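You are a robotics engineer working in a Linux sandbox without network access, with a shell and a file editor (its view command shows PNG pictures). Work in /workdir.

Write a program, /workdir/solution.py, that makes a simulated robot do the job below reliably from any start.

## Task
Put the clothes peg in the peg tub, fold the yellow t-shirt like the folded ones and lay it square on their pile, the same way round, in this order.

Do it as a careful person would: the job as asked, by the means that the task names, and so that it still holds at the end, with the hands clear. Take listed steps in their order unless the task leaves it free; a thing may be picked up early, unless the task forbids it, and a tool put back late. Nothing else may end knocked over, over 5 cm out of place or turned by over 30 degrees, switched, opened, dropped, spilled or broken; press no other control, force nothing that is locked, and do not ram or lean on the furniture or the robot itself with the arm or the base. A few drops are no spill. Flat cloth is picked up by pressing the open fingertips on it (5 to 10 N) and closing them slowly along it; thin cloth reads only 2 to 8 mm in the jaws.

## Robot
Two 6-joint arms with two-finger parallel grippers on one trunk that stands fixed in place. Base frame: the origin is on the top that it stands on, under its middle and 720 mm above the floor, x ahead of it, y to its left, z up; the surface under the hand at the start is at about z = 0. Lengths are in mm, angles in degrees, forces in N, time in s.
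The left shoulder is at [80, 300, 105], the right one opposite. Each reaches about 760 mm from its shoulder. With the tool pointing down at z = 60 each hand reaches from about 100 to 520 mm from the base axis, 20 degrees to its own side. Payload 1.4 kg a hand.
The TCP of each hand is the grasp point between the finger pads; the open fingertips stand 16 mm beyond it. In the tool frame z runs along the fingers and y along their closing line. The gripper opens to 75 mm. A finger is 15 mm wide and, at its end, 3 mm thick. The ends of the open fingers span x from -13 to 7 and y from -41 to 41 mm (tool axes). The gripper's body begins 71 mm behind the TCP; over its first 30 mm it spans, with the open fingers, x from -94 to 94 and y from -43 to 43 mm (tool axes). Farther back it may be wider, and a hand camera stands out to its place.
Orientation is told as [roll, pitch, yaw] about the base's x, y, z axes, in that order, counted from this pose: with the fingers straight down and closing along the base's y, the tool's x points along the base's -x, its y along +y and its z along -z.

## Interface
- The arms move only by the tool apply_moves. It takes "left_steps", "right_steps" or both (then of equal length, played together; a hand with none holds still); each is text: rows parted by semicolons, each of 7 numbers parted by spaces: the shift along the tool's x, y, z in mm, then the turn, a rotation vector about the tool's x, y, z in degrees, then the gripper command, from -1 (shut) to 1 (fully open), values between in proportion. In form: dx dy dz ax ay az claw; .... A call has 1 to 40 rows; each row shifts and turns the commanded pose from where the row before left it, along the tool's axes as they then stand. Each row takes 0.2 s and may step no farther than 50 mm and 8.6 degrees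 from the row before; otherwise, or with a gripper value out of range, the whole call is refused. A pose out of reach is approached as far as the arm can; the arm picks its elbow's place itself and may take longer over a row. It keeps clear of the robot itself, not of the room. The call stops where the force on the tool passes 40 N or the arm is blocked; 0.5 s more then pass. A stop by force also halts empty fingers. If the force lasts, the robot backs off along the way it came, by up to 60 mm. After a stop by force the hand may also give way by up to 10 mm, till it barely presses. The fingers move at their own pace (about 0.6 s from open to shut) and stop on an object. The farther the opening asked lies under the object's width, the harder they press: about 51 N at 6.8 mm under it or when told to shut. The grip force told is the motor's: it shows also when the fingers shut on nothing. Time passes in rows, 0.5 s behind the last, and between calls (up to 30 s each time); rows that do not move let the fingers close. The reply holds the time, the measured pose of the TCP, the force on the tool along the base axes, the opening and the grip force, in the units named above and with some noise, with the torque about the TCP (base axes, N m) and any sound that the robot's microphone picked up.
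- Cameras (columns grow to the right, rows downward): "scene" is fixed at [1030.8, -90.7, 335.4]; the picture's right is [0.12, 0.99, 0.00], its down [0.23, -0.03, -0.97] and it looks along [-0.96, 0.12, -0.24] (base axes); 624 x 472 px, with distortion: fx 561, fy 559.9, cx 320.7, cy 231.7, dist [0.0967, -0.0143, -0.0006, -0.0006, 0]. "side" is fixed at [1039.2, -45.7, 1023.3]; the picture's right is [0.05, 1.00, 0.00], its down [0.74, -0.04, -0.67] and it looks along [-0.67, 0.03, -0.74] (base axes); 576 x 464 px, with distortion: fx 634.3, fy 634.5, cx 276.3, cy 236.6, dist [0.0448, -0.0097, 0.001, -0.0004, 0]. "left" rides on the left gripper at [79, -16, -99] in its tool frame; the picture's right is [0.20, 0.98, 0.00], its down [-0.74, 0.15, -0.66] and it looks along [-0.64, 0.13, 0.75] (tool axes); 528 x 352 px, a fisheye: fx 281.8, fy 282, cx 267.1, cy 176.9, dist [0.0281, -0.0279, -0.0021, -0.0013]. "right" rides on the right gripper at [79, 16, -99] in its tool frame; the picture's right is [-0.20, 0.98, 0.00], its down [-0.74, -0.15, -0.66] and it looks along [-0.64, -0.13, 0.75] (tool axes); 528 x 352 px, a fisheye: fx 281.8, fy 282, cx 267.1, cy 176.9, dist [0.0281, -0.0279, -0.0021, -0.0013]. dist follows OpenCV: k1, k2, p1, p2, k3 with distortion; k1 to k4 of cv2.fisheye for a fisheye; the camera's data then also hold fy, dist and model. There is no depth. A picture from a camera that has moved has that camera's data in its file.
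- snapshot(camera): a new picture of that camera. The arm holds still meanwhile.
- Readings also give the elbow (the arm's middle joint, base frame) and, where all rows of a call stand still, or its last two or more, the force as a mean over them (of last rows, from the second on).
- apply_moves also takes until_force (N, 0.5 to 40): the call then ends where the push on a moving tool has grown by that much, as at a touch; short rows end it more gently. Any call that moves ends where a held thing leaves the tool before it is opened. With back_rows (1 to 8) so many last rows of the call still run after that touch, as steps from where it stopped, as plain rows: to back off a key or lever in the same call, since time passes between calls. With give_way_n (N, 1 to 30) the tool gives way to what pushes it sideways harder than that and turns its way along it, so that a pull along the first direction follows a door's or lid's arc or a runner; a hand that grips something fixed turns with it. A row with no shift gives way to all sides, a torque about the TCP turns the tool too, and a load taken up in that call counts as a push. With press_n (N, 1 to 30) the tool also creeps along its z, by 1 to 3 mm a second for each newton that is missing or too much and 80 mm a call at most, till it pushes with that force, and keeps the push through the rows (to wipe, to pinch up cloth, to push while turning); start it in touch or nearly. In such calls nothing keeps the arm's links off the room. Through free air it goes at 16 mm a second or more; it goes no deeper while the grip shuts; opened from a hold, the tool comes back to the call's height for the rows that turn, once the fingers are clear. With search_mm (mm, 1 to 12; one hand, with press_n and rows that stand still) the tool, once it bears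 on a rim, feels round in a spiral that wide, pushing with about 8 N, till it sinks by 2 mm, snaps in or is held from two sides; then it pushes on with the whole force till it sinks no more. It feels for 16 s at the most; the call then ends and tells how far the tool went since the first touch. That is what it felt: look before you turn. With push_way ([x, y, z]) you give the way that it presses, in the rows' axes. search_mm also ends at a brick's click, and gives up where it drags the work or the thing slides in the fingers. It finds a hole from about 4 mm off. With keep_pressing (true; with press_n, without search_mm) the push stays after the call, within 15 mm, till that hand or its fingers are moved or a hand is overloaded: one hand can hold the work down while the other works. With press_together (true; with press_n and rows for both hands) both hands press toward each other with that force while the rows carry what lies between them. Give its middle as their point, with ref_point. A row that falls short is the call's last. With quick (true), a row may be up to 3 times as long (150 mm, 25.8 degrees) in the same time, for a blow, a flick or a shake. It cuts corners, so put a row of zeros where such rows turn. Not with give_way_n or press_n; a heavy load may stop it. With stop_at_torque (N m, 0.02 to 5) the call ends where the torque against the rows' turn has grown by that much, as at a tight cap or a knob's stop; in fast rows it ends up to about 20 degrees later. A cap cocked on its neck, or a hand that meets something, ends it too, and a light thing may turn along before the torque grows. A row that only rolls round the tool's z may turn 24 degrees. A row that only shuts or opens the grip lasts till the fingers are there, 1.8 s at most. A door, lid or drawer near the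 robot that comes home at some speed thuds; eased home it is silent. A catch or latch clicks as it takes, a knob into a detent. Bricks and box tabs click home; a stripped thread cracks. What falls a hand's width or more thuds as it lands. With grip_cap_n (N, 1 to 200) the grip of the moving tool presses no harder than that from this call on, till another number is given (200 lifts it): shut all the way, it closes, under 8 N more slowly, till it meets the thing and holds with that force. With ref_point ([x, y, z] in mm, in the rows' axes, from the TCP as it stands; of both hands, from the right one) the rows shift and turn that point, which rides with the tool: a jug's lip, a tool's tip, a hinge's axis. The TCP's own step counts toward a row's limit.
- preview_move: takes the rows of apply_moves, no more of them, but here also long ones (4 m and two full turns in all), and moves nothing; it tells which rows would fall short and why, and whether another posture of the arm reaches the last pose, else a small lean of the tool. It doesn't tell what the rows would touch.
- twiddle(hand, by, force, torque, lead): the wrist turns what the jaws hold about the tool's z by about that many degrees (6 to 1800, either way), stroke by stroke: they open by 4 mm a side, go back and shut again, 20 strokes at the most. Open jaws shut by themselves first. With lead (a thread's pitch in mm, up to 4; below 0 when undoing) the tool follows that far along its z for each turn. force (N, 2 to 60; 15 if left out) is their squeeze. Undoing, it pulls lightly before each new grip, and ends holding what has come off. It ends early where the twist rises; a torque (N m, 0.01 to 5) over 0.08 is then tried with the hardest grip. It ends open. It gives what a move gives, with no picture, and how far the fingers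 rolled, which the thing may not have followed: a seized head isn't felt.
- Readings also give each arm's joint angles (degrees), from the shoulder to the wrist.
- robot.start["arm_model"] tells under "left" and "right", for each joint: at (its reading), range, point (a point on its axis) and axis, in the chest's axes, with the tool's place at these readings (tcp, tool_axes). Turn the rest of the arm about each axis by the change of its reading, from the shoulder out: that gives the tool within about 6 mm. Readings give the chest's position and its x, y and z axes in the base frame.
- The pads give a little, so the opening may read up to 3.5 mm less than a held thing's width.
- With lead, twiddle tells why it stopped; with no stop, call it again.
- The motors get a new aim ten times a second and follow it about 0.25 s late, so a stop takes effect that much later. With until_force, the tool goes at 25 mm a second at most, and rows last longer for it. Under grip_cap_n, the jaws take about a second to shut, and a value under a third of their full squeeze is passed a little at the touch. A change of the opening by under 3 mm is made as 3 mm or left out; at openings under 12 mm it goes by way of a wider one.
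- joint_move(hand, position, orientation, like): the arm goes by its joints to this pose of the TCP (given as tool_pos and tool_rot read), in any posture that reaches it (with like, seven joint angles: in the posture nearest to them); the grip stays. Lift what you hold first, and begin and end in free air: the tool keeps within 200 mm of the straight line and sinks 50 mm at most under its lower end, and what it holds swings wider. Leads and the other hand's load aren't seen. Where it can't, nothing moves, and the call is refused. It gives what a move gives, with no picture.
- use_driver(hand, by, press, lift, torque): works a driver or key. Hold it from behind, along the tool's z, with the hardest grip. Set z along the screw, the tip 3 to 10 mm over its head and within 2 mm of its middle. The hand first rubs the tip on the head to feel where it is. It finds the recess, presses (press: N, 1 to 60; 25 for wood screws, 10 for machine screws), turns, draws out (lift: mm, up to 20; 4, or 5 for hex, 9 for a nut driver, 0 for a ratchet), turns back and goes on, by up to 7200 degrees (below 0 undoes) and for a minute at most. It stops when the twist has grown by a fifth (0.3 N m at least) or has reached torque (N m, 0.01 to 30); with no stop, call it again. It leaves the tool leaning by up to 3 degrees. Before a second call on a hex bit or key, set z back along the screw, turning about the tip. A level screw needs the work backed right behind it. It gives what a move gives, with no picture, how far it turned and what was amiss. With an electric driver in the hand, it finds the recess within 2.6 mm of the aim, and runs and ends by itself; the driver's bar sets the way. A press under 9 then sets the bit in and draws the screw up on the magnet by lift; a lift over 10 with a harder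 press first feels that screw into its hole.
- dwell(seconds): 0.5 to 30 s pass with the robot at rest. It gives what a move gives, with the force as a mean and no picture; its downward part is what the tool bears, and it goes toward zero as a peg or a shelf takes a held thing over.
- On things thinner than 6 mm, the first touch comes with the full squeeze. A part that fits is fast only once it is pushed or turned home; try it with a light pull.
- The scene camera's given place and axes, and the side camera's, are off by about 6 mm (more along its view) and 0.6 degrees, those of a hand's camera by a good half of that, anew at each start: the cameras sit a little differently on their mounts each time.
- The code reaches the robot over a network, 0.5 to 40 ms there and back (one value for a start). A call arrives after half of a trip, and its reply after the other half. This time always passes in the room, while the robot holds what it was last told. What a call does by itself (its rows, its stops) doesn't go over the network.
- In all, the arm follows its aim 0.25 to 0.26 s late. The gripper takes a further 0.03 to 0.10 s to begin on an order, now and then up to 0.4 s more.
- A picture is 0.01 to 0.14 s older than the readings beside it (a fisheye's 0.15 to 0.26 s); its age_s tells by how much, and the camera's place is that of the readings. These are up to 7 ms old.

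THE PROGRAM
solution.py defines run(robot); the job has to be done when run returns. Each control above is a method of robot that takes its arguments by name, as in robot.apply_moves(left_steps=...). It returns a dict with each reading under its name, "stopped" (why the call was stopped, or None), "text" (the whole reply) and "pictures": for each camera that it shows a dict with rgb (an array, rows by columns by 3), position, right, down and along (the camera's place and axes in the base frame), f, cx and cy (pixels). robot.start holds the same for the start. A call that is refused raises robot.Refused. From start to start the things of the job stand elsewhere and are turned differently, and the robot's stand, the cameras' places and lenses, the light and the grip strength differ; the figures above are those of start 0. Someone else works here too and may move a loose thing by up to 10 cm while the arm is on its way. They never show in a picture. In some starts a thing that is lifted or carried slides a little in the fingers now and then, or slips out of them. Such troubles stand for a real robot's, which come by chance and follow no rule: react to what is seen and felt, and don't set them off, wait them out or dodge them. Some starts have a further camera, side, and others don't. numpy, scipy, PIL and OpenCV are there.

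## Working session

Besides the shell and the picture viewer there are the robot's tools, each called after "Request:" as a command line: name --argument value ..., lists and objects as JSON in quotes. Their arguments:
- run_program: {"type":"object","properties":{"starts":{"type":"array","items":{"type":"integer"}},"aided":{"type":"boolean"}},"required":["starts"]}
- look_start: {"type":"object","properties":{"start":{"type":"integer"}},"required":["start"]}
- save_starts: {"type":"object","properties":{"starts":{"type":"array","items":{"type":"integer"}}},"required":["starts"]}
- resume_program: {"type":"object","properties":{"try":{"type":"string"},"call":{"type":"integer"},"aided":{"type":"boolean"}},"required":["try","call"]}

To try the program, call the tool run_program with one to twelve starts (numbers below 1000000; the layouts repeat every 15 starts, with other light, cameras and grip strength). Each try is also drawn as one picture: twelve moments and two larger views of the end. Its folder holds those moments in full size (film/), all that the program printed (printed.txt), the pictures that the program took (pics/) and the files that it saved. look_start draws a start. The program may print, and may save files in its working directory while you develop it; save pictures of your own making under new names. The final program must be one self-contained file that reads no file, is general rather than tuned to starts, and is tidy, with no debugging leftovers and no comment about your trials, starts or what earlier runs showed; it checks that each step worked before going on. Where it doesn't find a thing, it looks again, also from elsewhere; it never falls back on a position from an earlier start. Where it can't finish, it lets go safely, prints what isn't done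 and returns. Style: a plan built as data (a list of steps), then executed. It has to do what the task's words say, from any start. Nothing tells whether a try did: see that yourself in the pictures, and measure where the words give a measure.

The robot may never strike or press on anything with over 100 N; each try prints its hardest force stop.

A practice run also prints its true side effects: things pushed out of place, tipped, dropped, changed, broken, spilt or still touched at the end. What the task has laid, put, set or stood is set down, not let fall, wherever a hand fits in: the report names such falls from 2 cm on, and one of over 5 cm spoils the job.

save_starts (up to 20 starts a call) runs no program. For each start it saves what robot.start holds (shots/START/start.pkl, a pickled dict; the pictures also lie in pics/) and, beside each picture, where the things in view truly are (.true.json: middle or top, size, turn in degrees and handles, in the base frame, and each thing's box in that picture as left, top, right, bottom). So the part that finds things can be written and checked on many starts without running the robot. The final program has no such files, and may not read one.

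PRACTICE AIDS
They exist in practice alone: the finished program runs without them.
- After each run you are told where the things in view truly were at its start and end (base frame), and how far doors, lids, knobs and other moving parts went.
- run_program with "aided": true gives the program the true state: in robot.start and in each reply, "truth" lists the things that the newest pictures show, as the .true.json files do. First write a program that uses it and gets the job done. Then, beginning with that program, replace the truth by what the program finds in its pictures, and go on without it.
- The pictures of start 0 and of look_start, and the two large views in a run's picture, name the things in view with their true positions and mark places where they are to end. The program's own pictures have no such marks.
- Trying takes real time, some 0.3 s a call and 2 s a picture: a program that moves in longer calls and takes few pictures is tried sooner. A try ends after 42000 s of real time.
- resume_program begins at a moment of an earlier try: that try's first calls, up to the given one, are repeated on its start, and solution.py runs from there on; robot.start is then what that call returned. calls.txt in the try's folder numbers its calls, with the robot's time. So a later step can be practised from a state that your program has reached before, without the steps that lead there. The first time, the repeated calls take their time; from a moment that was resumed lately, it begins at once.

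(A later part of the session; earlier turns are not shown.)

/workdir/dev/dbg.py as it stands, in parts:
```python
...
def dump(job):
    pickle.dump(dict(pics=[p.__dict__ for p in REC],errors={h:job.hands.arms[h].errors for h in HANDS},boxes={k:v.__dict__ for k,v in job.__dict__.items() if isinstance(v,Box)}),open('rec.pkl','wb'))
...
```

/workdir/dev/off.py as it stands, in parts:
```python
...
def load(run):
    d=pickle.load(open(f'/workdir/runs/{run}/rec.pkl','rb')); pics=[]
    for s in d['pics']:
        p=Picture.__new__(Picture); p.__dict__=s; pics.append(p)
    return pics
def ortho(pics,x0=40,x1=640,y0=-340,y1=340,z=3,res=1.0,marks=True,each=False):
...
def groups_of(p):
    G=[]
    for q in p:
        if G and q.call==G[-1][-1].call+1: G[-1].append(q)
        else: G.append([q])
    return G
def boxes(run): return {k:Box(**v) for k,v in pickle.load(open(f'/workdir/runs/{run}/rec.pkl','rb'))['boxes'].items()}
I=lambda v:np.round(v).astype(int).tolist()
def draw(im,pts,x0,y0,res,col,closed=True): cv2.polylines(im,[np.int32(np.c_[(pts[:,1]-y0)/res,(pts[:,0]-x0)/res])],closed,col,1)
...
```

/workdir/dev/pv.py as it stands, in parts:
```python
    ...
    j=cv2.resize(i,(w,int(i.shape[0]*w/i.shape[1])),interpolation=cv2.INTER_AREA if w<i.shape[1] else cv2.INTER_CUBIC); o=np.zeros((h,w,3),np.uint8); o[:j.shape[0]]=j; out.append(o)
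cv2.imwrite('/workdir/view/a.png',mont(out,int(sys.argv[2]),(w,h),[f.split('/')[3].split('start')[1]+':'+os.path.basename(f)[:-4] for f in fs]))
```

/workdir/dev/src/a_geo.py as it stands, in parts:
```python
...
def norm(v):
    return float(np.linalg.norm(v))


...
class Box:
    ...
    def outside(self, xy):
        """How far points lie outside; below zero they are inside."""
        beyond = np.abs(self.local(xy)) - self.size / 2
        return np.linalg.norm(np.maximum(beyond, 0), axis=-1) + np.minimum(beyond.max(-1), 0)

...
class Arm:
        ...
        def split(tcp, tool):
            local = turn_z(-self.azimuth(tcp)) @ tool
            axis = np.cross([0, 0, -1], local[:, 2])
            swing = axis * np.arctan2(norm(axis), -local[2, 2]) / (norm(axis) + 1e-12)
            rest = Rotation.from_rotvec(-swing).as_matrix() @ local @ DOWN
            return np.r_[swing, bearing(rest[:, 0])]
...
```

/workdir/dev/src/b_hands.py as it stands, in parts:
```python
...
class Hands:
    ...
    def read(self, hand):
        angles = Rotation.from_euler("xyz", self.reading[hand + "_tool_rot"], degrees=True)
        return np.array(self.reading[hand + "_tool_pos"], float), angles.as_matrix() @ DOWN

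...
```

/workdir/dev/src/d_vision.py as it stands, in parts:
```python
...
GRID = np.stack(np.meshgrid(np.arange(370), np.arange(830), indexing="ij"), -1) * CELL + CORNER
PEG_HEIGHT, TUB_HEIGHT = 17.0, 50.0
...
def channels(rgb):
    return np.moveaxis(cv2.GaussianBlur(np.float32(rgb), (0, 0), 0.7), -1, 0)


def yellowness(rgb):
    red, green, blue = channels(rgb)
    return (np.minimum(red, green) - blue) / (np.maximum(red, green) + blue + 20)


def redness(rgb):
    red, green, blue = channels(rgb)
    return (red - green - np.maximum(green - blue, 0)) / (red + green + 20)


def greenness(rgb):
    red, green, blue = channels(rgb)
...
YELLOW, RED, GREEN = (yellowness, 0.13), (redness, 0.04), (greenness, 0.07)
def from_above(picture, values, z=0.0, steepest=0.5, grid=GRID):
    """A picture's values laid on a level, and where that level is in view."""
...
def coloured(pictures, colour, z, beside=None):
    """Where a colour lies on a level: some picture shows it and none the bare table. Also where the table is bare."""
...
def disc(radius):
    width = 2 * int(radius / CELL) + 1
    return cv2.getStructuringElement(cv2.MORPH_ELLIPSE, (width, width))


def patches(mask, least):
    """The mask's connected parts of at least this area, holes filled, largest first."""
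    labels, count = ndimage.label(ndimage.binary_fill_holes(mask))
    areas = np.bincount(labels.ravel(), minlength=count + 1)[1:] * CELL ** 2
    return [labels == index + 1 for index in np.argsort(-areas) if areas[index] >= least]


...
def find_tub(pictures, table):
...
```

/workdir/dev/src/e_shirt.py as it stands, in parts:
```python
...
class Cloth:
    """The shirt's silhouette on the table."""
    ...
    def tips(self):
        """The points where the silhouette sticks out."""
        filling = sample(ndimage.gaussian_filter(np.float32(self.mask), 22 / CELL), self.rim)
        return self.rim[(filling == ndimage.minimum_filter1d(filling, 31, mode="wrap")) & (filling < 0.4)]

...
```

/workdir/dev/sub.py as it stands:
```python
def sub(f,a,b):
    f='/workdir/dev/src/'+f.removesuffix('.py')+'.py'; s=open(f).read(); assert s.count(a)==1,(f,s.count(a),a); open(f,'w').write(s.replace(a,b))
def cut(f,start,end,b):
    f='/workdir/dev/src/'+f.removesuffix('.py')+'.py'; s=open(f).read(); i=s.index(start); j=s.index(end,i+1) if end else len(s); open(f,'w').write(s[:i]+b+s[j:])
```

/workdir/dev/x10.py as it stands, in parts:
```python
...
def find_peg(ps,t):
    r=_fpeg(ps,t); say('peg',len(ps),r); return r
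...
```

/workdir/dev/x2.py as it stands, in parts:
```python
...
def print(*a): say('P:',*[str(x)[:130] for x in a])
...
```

```bash
cd /workdir && cat dev/looks.py | cut -c1-250; cat dev/off.py | cut -c1-250; cat dev/t_peg.py | cut -c1-250; ls -la runs/*/rec.pkl | awk '{s+=$5; n++} END {print n, s/1e6}'; ls runs/*/rec.pkl | cut -d/ -f2 | cut -d_ -f1 | uniq -c | tr '\n' ' '
```

```text
import sys; sys.path.insert(0,'/workdir/dev')
from kin import *; from cam import *
import cv2
c=load('/workdir/shots/0/pics/000_left')
p,R=np.array(S['left_tool_pos']),rot(S['left_tool_rot'])
CP=R.T@(c['position']-p); CR=R.T@np.array([c['right'],c['down'],c['along']]).T
print(CP,CR)
mask=np.ones((352,528),np.uint8)
cv2.fillPoly(mask,[np.array([(185,115),(195,200),(185,295),(315,285),(320,200),(335,140),(440,285),(440,352),(90,352),(55,250)])],0)
def cam(q):
    p,R,J,P=KL.fk(q,True); M=R@CR
    return dict(c,position=p+R@CP,right=M[:,0],down=M[:,1],along=M[:,2]),p,R,P
def score(q,G):
    k,p,R,P=cam(q)
    if p[2]<150 or k['position'][2]<150 or min(P[2:,0].min(),p[0],k['position'][0])<-20: return -1
    pts=np.vstack([P[2:],p,k['position']])
    if np.hypot(pts[:,0],pts[:,1]).min()<110: return -1
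    uv=project(k,G); ok=(uv[:,0]>8)&(uv[:,0]<520)&(uv[:,1]>5)&(uv[:,1]<345)
    u=uv[ok].astype(int); ok[ok]=mask[u[:,1],u[:,0]]>0
    d=k['position']-G; cs=d[:,2]/np.linalg.norm(d,axis=1)
    return (ok*cs**.5).mean()
from scipy.optimize import differential_evolution as de
for name,xr,yr in [('all',(80,520),(-250,250)),('half',(80,500),(0,260)),('pile',(100,400),(420,720))]:
    X,Y=np.meshgrid(np.linspace(*xr,12),np.linspace(*yr,12)); G=np.stack([X.ravel(),Y.ravel(),0*X.ravel()],1)
    for seed in range(3):
        r=de(lambda q:-score(q,G),[(a+6,b-6) for a,b in KL.rng],seed=seed,maxiter=60,popsize=15,tol=1e-3,polish=False)
        k,p,R,P=cam(r.x); print(name,round(-r.fun,2),'q',np.round(r.x),'tcp',np.round(p),'cam',np.round(k['position']),'along',np.round(k['along'],2))
import glob,pickle,sys,os
exec(''.join(open(f).read() for f in sorted(glob.glob('/workdir/dev/src/*.py'))))
def load(run):
    d=pickle.load(open(f'/workdir/runs/{run}/rec.pkl','rb')); pics=[]
    for s in d['pics']:
        p=Picture.__new__(Picture); p.__dict__=s; pics.append(p)
    return pics
def ortho(pics,x0=40,x1=640,y0=-340,y1=340,z=3,res=1.0,marks=True,each=False):
    X,Y=np.meshgrid(np.arange(x0,x1,res),np.arange(y0,y1,res),indexing='ij'); P=np.dstack([X,Y,np.full(X.shape,z)])
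    out=np.zeros((*X.shape,3),np.uint8); best=np.full(X.shape,1e9)
    for p in pics:
        px=np.float32(p.project(P)); s=cv2.remap(np.float32(p.free),px,None,cv2.INTER_LINEAR)>.99
        d=np.linalg.norm(P-p.position,axis=-1); d=d*d/(p.position[2]-z); s&=d<best; best[s]=d[s]
        out[s]=cv2.remap(p.rgb,px,None,cv2.INTER_CUBIC)[s]
    im=out[...,::-1].copy(); c=lambda q:(int((q[1]-y0)/res),int((q[0]-x0)/res))
    for x in range(0,701,100):
        for y in range(-700,801,100): cv2.circle(im,c((x,y)),2,(255,255,255) if x!=300 and y else (0,0,0),-1)
    t=getattr(pics[-1],'truth',{}).get('yellow t-shirt')
    if t and marks:
        for i,q in enumerate(t['own_corners']+[t['neck']]): cv2.circle(im,c(q),3,(0,0,255),-1); cv2.putText(im,str(i),c(q),0,.5,(0,0,255))
    return im
def groups_of(p):
    G=[]
    for q in p:
        if G and q.call==G[-1][-1].call+1: G[-1].append(q)
        else: G.append([q])
    return G
def boxes(run): return {k:Box(**v) for k,v in pickle.load(open(f'/workdir/runs/{run}/rec.pkl','rb'))['boxes'].items()}
I=lambda v:np.round(v).astype(int).tolist()
def draw(im,pts,x0,y0,res,col,closed=True): cv2.polylines(im,[np.int32(np.c_[(pts[:,1]-y0)/res,(pts[:,0]-x0)/res])],closed,col,1)
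def arms_of(run):
    st=pickle.load(open(sorted(glob.glob(f'/workdir/runs/{run}/state_*'))[0],'rb')); A={h:Arm(st['start']['arm_model'][h],np.array(st['start']['chest position'])) for h in HANDS}
    for h in HANDS: A[h].errors=st['errors'][h]
    return A
exec(open('/workdir/dev/off.py').read())
for d in sorted(glob.glob('/workdir/runs/04[89]_*')):
    run=os.path.basename(d); P=load(run); B=boxes(run); tb=B['table']; T={}
    for q in P[:16]: T.update(q.truth)
    pg=find_peg(P[:16],tb); t=T['clothes peg']; o=[run[9:], pg and I(pg.middle-t['centre'][:2])]
    for k,p in enumerate(P[16:34]):
        if p.hand!='right': continue
        t,u=p.truth['clothes peg'],p.truth['peg tub']; tub=find_tub([p],tb); pg=find_peg([p],tb)
        inside=norm(np.array(t['centre'][:2])-u['centre'][:2])<45 and t['centre'][2]<30
        s=''
        if tub and norm(p.position[:2]-tub.middle)<60 and p.position[2]>250: s+=f"{'IN' if inside else 'out'}={int(lies_in(p,tb,replace(tub,size=tub.size-20),RED,8.5))}"
        if pg and not inside and t['centre'][2]<30: s+=f" {I(pg.middle-t['centre'][:2])}{wrap(pg.heading-t['yaw'],180):.0f}"
        if s: o.append(s)
    print(*o)
204 3985.04
      3 009       3 014       2 015       1 016       1 017       1 018       1 019       1 020       1 021       1 022       1 023       1 024       1 025       1 026       1 027       1 028       1 029       1 030       1 032       1 033       1 034      12 035       4 036       4 037       8 038      10 039      10 040       8 041       6 042       8 043       1 044      12 045       1 046       1 047      12 048       9 049       1 050       1 051       1 052       1 053       1 054      12 055       7 057       9 058       8 059       6 060       1 061       1 062       1 063       1 064       1 065       1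 066       1 067       1 068       1 069       1 071       1 072       1 073       1 074       1 076       1 077       1 078       1 079       1 082       1 085       1 086       1 087       1 088       3 090 
```

```bash
cd /workdir && cat > dev/silv.py <<'E'
# silv.py RUN...: the overlook pairs with the silhouette, the tips and the true corners
exec(open('/workdir/dev/off.py').read())
ims=[]
for run in sys.argv[1:]:
    P=load(run); B=boxes(run)
    for g in groups_of(P)[9:]:
        if len(g)!=2: continue
        c=Cloth(g,B['table'],B['pile']); im=ortho(g,0,620,-330,400,res=1.9)
        draw(im,c.rim,0,-330,1.9,(255,0,255))
        for t in c.tips(): cv2.circle(im,(int((t[1]+330)/1.9),int(t[0]/1.9)),5,(0,255,0),1)
        cv2.putText(im,f'{run[9:]}:{g[0].call}',(5,18),0,.6,(255,255,255),2); ims.append(im)
C=4
while len(ims)%C: ims.append(ims[0]*0)
cv2.imwrite('/workdir/view/a.png',np.vstack([np.hstack(ims[i:i+C]) for i in range(0,len(ims),C)]))
E
python3 dev/silv.py 090_start315 090_start318; grep '^\[' runs/090_start315/log.txt | tail -34 | head -17 | cut -c1-250
```

```text
[89 272s 109+0.8] stretch |l [349,283,417]e[-1,-6,-3] h-2 t66 lv-3 F[0,0,1] op2.9 |r [347,-234,420]e[-3,5,0] h8 t66 lv12 F[-1,0,-8] op2.6 T [[381,80,172],[388,296,389],[323,201,128],[352,-232,419],[333,-71,194]]
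[90 279s 110+0.9] stretch |l [348,296,417]e[-2,-9,-3] h-1 t66 lv-1 F[1,-1,5] op2.9 |r [347,-245,419]e[-3,10,-1] h7 t66 lv10 F[2,1,7] op2.6 T [[387,78,188],[392,298,392],[323,200,136],[352,-242,419],[339,-67,203]]
[91 285s 110+0.7] stretch |l [348,305,416]e[-2,-15,-4] h-1 t66 lv1 F[2,-6,7] op2.9 |r [347,-254,418]e[-3,16,-2] h7 t66 lv8 F[2,3,1] op2.9 T [[391,78,201],[393,304,392],[319,195,142],[352,-251,418],[339,-65,212]]
[93 353s 116+5.2] draw_on |l [244,293,16]e[-1,-8,2] h0 t2 lv-2 F[1,-3,3] op2.9 |r [246,-243,17]e[1,7,3] h-0 t2 lv2 F[0,1,3] op2.6
[94 368s 117+1.4] let_go |l [238,298,104]e[-2,0,-2] h1 t2 lv-2 F[-3,2,-4] op35.9 |r [238,-247,104]e[-3,1,-2] h-0 t2 lv2 F[0,0,-3] op35.6
[95 370s 119+1.7] overlook |l [339,192,330] h97 t62 lv-35 F[0,0,0] op74.8 |r [335,-199,338] h-100 t63 lv35 F[0,0,0] op74.6 T [[436,80,12],[309,319,18],[450,211,1],[232,-189,14],[384,-61,3]]
[98 373s 121+2.6] nip |l [236,327,79]e[1,0,2] h31 t6 lv-4 F[3,1,4] op47.7 |r [449,218,89]e[1,2,8] h81 t56 lv-2 F[10,9,2] op47.5
[99 374s 122+0.7] nip |l [235,326,41]e[1,-1,1] h31 t6 lv-4 F[-4,0,0] op47.7 |r [448,217,49]e[0,0,4] h81 t56 lv-1 F[6,6,2] op47.5
[100 379s 123+0.7] nip |l [234,327,18]e[0,-1,1] h31 t6 lv-4 F[1,0,2] op47.7 |r [448,217,20]e[0,0,-1] h81 t54 lv-1 F[1,2,2] op47.5
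[101 413s 125+2.3] nip stopped in row 6 (right hand): the arm was blocked; the commanded pose is now the measured one |l [238,311,3]e[-7,3,5] h31 t7 lv-3 F[-1,0,0] op2.2 |r [455,217,28]e[29,-3,24] h78 t58 lv-6 F[1,0,1] op0.0
[102 434s 126+1.4] nip |l [236,326,34]e[2,-1,-3] h31 t6 lv-4 F[-1,-2,-3] op48.2 |r [442,216,34]e[-7,-1,-7] h81 t54 lv-0 F[-11,-11,0] op48.0
[103 440s 127+0.7] nip |l [235,328,20]e[1,1,3] h31 t6 lv-4 F[2,0,2] op48.2 |r [447,218,25]e[-1,1,4] h81 t55 lv-1 F[1,2,2] op48.0
[104 463s 129+1.7] nip |l [241,310,2]e[-4,2,0] h31 t6 lv-3 F[0,2,8] op2.2 |r [447,215,18]e[21,-5,11] h79 t56 lv-4 F[5,2,11] op0.0
[105 479s 130+1.4] nip |r [433,208,28]e[-6,-2,-13] h81 t54 lv-0 F[6,6,-2] op48.2
[106 488s 131+0.7] nip |r [440,210,28]e[1,1,6] h81 t55 lv-2 F[-4,-2,0] op48.2
[107 510s 133+1.7] nip |r [438,207,18]e[21,-5,14] h79 t56 lv-4 F[2,-1,12] op0.0
[108 527s 134+1.4] nip |r [424,203,31]e[-6,1,-11] h81 t54 lv-1 F[-8,-9,-2] op48.4Traceback (most recent call last):
  File "/workdir/dev/silv.py", line 8, in <module>
    c=Cloth(g,B['table'],B['pile']); im=ortho(g,0,620,-330,400,res=1.9)
  File "<string>", line 860, in __init__
Trouble: the t-shirt isn't to be seen
```

View /workdir/view/a.png

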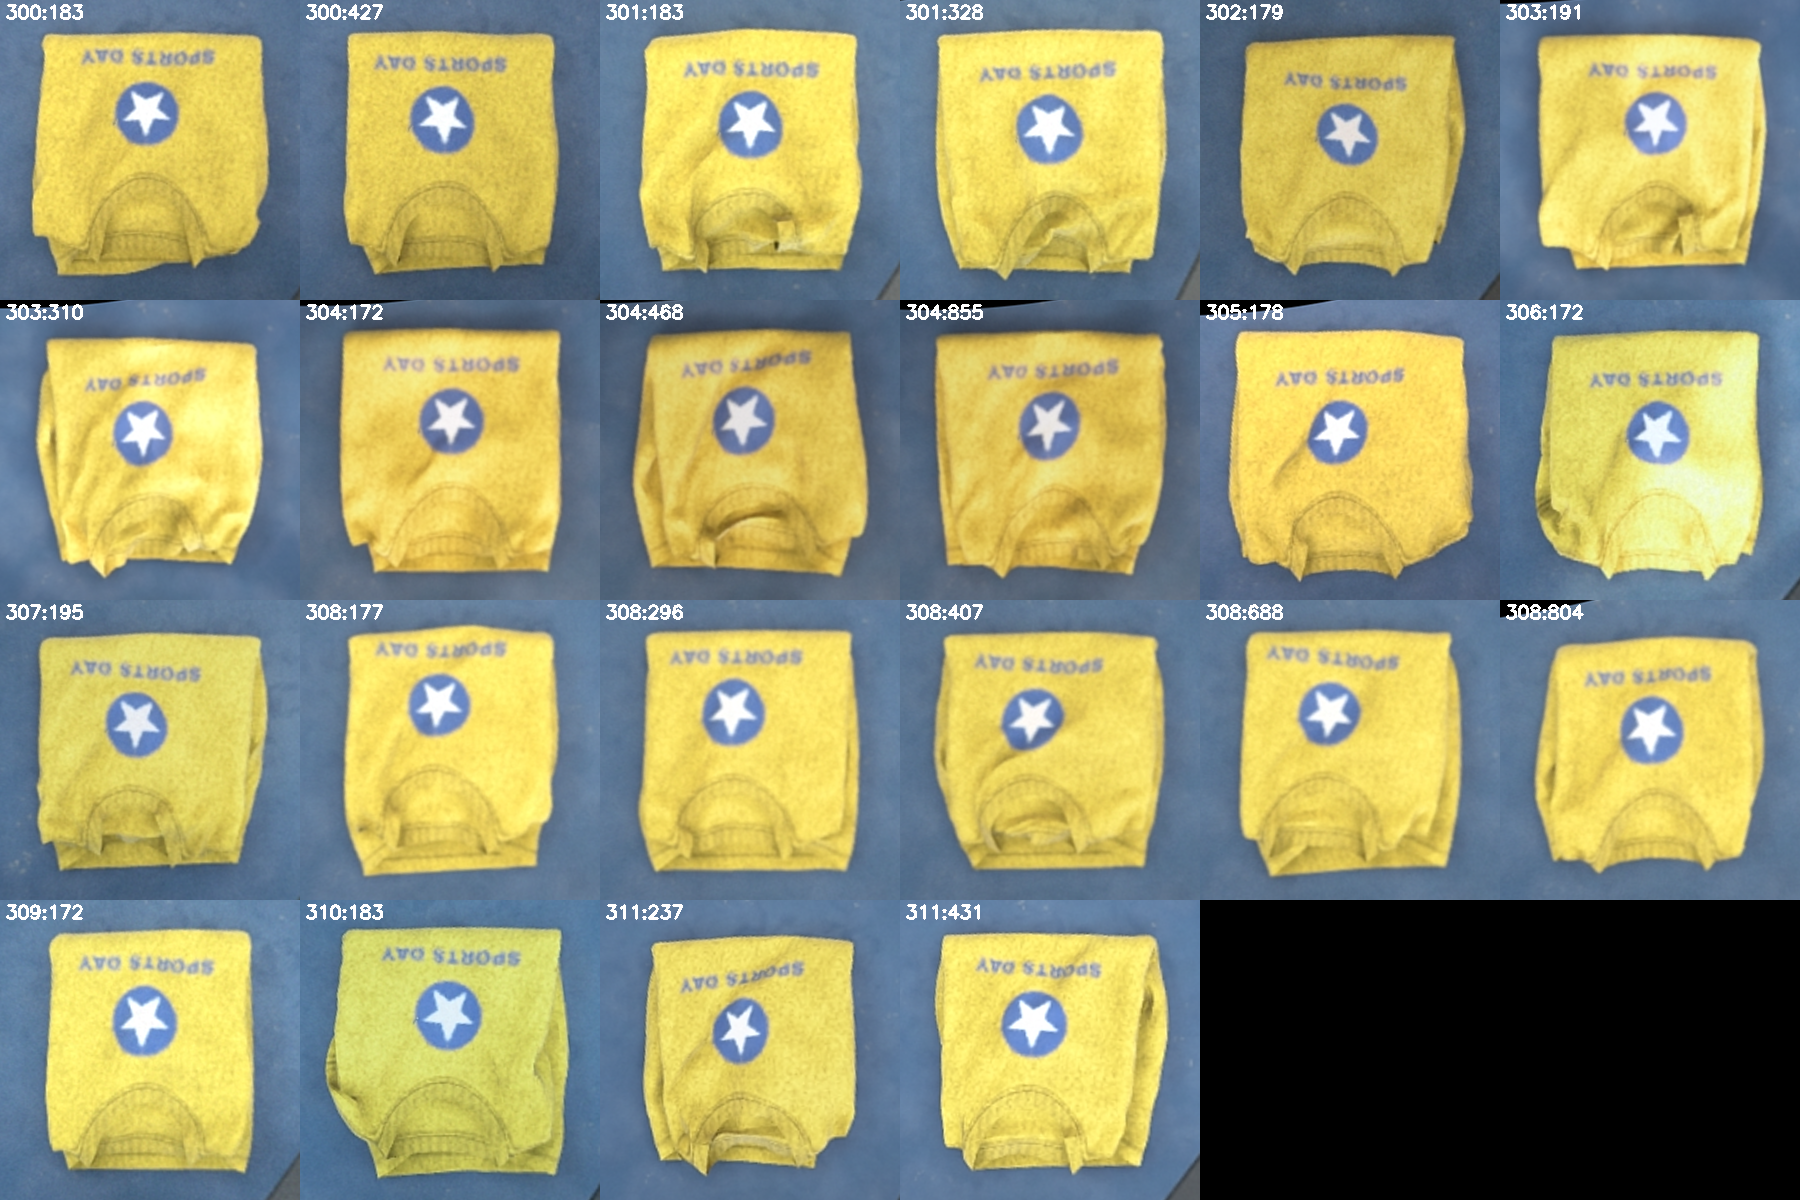

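```bash
cd /workdir && sed -i "s/if len(g)!=2: continue/if [p.hand for p in g]!=['left','right']: continue/" dev/silv.py && python3 dev/silv.py 090_start315 090_start318
```

```text
(no output)
```

View /workdir/view/a.png

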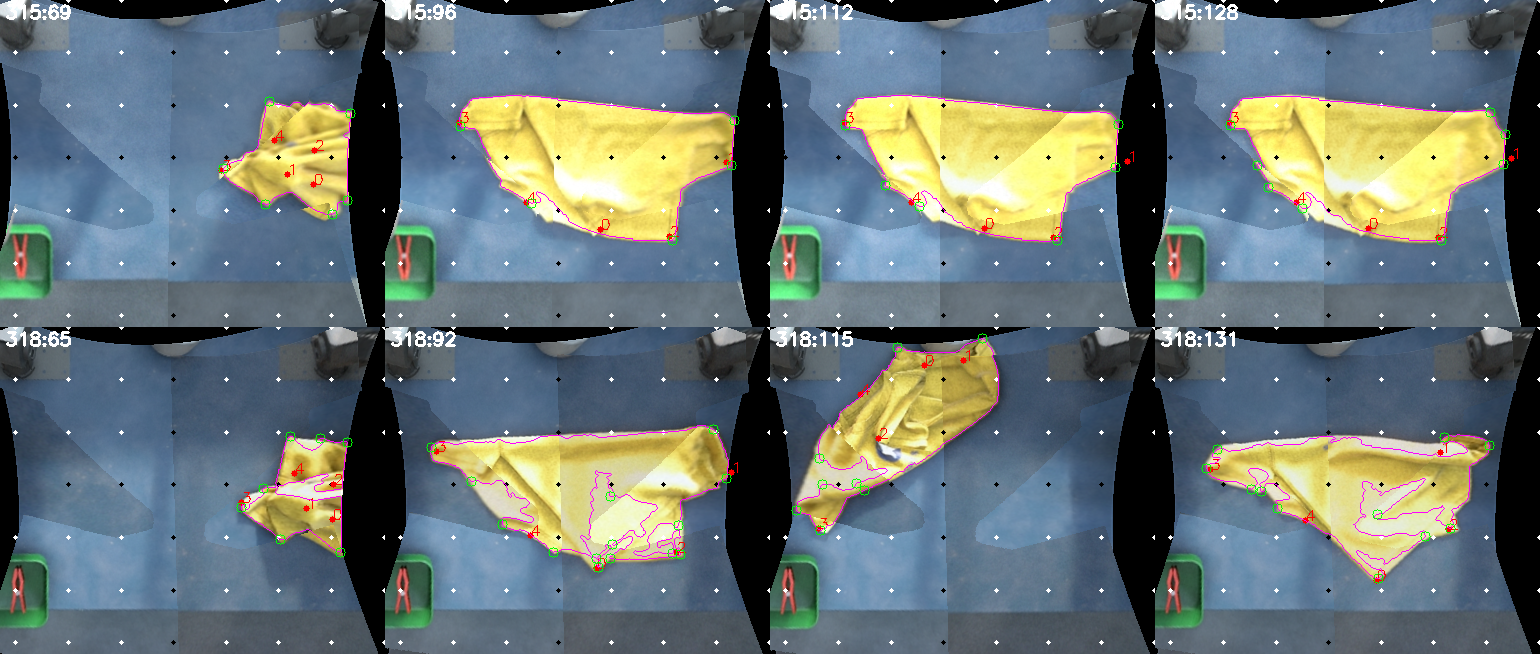

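```bash
cd /workdir && cat > /tmp/t.py <<'E'
exec(open('/workdir/dev/off.py').read())
ims=[]
for run,calls in ('090_start318',(92,93)),('090_start315',(96,97)):
    P={p.call:p for p in load(run)}
    for c in calls:
        p=P[c]; y=yellowness(p.rgb); r,g,b=channels(p.rgb)
        ims.append(np.hstack([p.rgb[...,::-1],cv2.applyColorMap(np.uint8(np.clip((y+.1)/.4,0,1)*255),cv2.COLORMAP_JET),cv2.applyColorMap(np.uint8(np.clip((np.minimum(r,g)-130)/125,0,1)*255),cv2.COLORMAP_JET)]))
cv2.imwrite('/workdir/view/a.png',np.vstack(ims))
E
python3 /tmp/t.py
```

```text
(no output)
```

View /workdir/view/a.png

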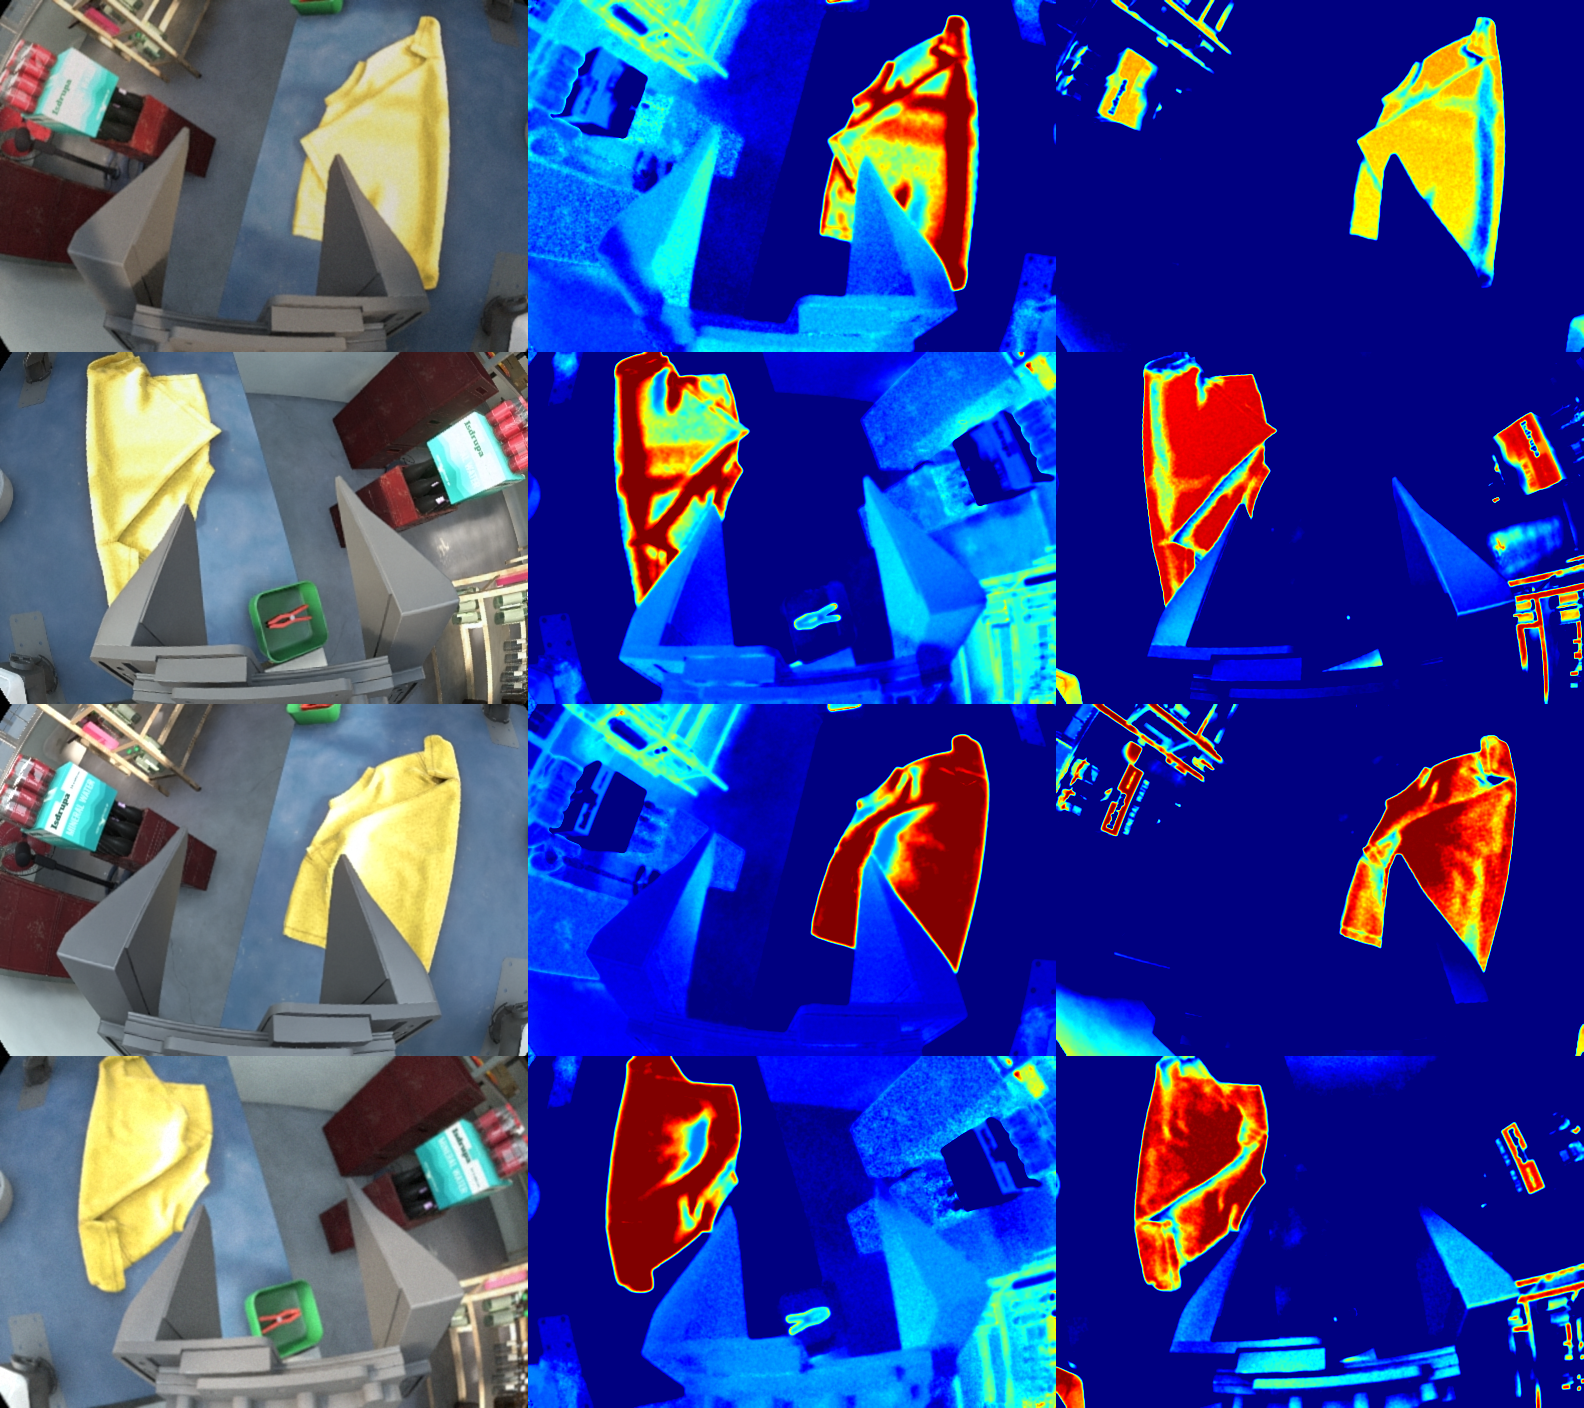

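```bash
cd /workdir && cat > /tmp/gl.py <<'E'
exec(open('/workdir/dev/off.py').read())
def bleach(rgb):
    red, green, blue = channels(rgb)
    light = np.minimum(red, green)
    yellow = (light - blue) / (np.maximum(red, green) + blue + 20)
    glare = (light > 0.9 * np.percentile(light, 99.8)) & (yellow > -0.04)
    return yellow, ndimage.binary_dilation(ndimage.binary_opening(glare & (yellow > 0.16)), iterations=40, mask=glare)
out=[]
for f in sorted(glob.glob('/workdir/runs/*/rec.pkl'))[int(sys.argv[1])::2]:
    run=f.split('/')[3]
    if run<'035': continue
    try: P=load(run)
    except Exception: continue
    for k,p in enumerate(P):
        y,b=bleach(p.rgb); old=ndimage.binary_fill_holes(y>0.13); add=ndimage.binary_opening(b&~old&p.free)
        if add.sum()>120: out.append((int(add.sum()),run,k,p.rgb,add,float(np.median(y[add]))))
pickle.dump(out,open(f'/tmp/gl{sys.argv[1]}.pkl','wb'))
E
(python3 /tmp/gl.py 0 & python3 /tmp/gl.py 1; wait); cat > /tmp/gv.py <<'E'
import pickle,cv2,numpy as np,collections
out=pickle.load(open('/tmp/gl0.pkl','rb'))+pickle.load(open('/tmp/gl1.pkl','rb')); out.sort(key=lambda o:-o[0])
print(len(out),collections.Counter(o[1] for o in out).most_common(40))
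ims=[];n=collections.Counter()
for a,run,k,rgb,add,m in out:
    n[run[4:]]+=1
    if n[run[4:]]>2: continue
    im=rgb[...,::-1].copy(); cv2.drawContours(im,cv2.findContours(np.uint8(add),0,1)[0],-1,(255,0,255),2); im=cv2.resize(im,(330,220),interpolation=cv2.INTER_AREA); cv2.putText(im,f'{run[9:]}:{k} {m:.2f}',(3,15),0,.5,(0,0,255),2); ims.append(im)
ims=(ims+[ims[0]*0]*25)[:25]
cv2.imwrite('/workdir/view/a.png',np.vstack([np.hstack(ims[i:i+5]) for i in range(0,25,5)]))
E
python3 /tmp/gv.py
```

```text
303 [('039_start48', 21), ('048_start149', 20), ('057_start19', 19), ('090_start318', 18), ('049_start157', 18), ('045_start124', 17), ('060_start19', 16), ('041_start75', 15), ('059_start19', 15), ('042_start100', 13), ('045_start132', 13), ('039_start58', 12), ('040_start70', 12), ('058_start19', 10), ('040_start61', 10), ('090_start315', 8), ('049_start154', 8), ('042_start91', 6), ('040_start64', 6), ('082_start250', 4), ('039_start50', 4), ('045_start121', 4), ('087_start305', 3), ('048_start135', 3), ('048_start137', 3), ('041_start76', 2), ('049_start152', 2), ('040_start60', 2), ('040_start67', 2), ('035_start40', 2), ('060_start20', 1), ('043_start118', 1), ('041_start81', 1), ('049_start163', 1), ('048_start142', 1), ('049_start159', 1), ('043_start109', 1), ('048_start147', 1), ('041_start82', 1), ('037_start51', 1)]
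```

View /workdir/view/a.png

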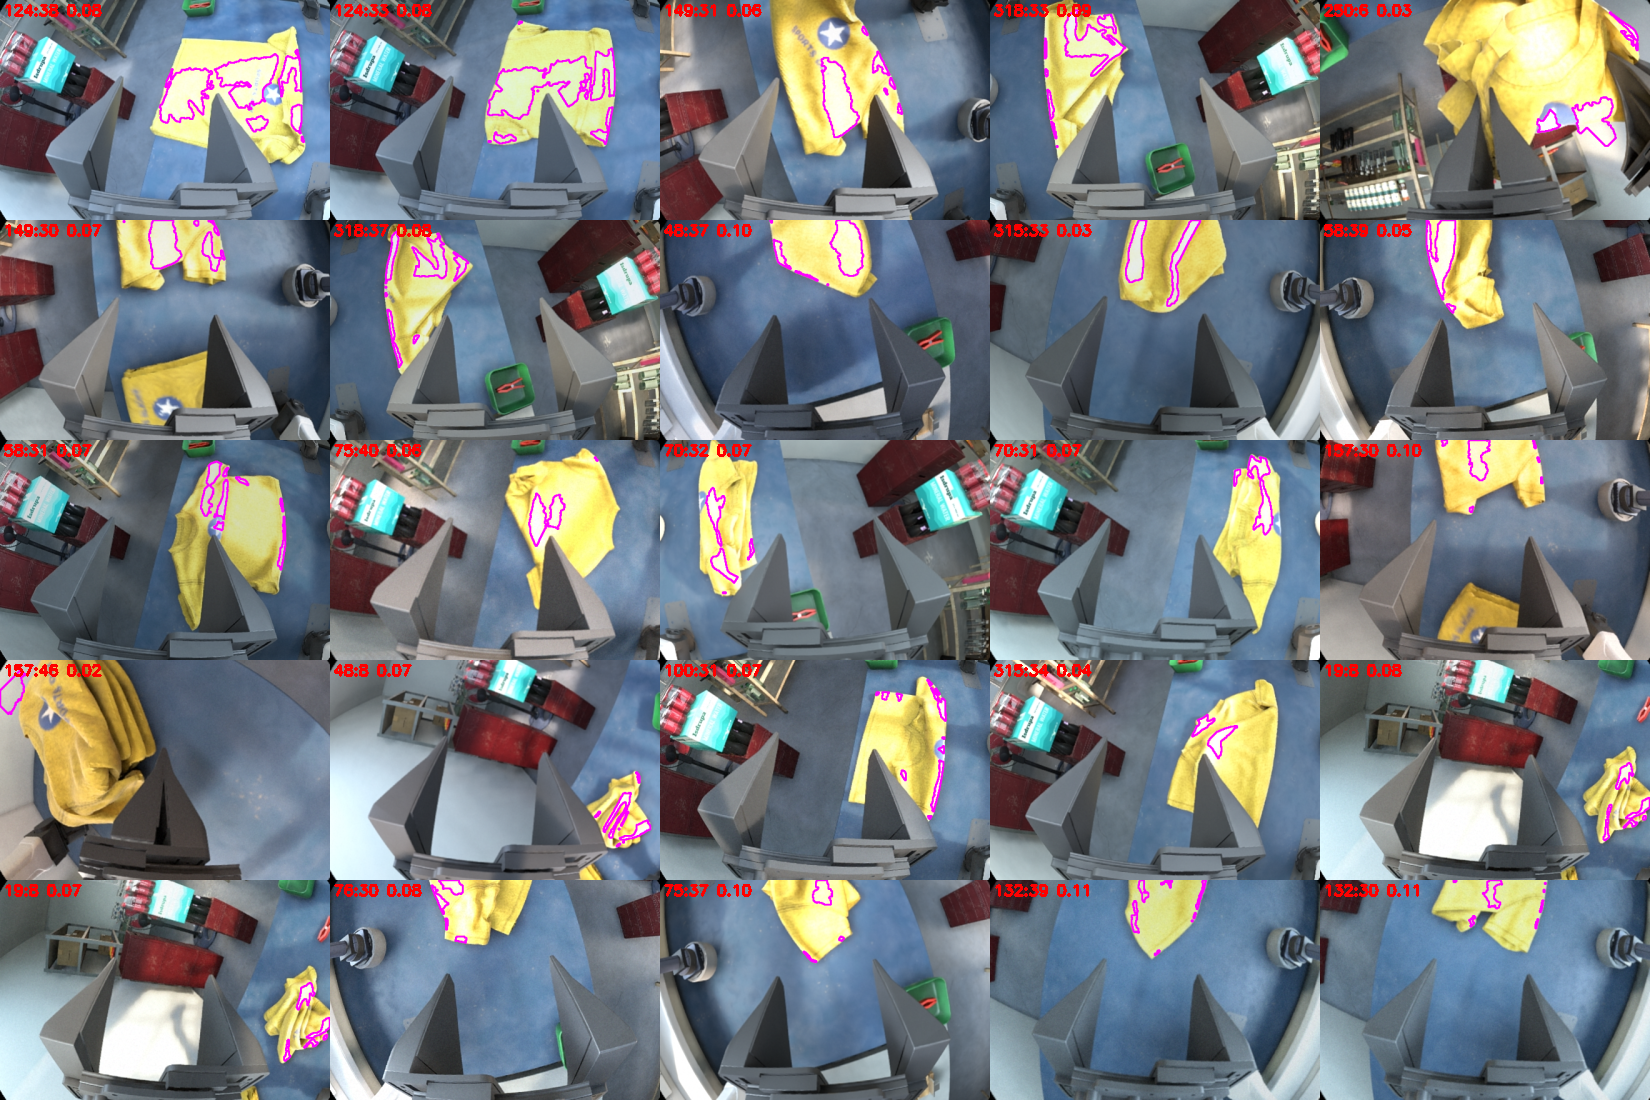

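```bash
cd /workdir && python3 - <<'E'
exec(open('/workdir/dev/sub.py').read())
cut('d_vision','def yellowness','def redness','''def yellowness(rgb):
    """Where sunlit yellow runs into the camera's white, that counts as yellow too."""
    red, green, blue = channels(rgb)
    light = np.minimum(red, green)
    yellow = (light - blue) / (np.maximum(red, green) + blue + 20)
    glare = (light > 0.9 * np.percentile(light, 99.8)) & (yellow > -0.04)
    bleached = ndimage.binary_dilation(ndimage.binary_opening(glare & (yellow > 0.16)), iterations=60, mask=glare)
    return np.where(bleached, np.maximum(yellow, 0.2), yellow)


''')
E
python3 dev/silv.py 090_start315 090_start318; cp view/a.png view/b.png
cat > /tmp/t.py <<'E'
exec(open('/workdir/dev/off.py').read())
for f in sorted(glob.glob('/workdir/runs/*/rec.pkl'))[int(sys.argv[1])::2]:
    run=f.split('/')[3]
    if run<'039': continue
    try: P=load(run); tb=boxes(run)['table']
    except Exception: continue
    if len(P)<18 or P[0].call>4: continue
    P=P[:16]; T={}
    for q in P: T.update(q.truth)
    if 'clothes peg' not in T: continue
    t=np.array(T['clothes peg']['centre'][:2])
    mask = cv2.morphologyEx(np.uint8(coloured(P, RED, PEG_HEIGHT / 2)[0]), cv2.MORPH_OPEN, disc(2))
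    red=np.max([np.where(s,v,-1) for v,s in (from_above(p,redness(p.rgb),8.5) for p in P)],0); o=[]
    for patch in patches(cv2.dilate(mask, disc(12)), 1500):
        m=patch&(mask>0); c=GRID[m].mean(0)
        if tb.outside(c)<-10 and m.sum()*4>200: o.append(f"{'PEG' if norm(c-t)<30 else I(c)} a{m.sum()*4} r{np.percentile(red[m],80):.2f}")
    pg=find_peg(P,tb); tu=find_tub(P,tb)
    print(run[:3],run[9:],'ok' if pg and norm(pg.middle-t)<20 else 'MISS' if pg is None else 'WRONG','ok' if tu and norm(tu.middle-T['peg tub']['centre'][:2])<25 else 'TMISS' if tu is None else 'TWRONG',*o)
E
(python3 /tmp/t.py 0 >/tmp/o0 & python3 /tmp/t.py 1 >/tmp/o1; wait); cat /tmp/o0 /tmp/o1 | wc -l; cat /tmp/o0 /tmp/o1 | grep -E 'MISS|WRONG|\[' | cut -c1-200 | head -40; cat /tmp/o0 /tmp/o1 | grep -o 'PEG a[0-9]* r[0-9.]*' | cut -dr -f2 | sort -n | head -5 | tr '\n' ' '
```

```text
113
039 50 ok ok PEG a1872 r0.55 [64, 314] a244 r0.05
049 163 ok TMISS PEG a616 r0.46
086 305 MISS ok PEG a3936 r0.46
088 305 MISS ok PEG a3752 r0.45
040 64 ok ok PEG a1764 r0.55 [71, 295] a600 r0.05
041 89 MISS ok PEG a632 r0.53
085 305 MISS ok PEG a3836 r0.45
087 305 MISS ok PEG a3668 r0.44
090 320 WRONG ok [61, 303] a504 r0.06 PEG a1120 r0.57
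0.27 0.30 0.34 0.34 0.34 
```

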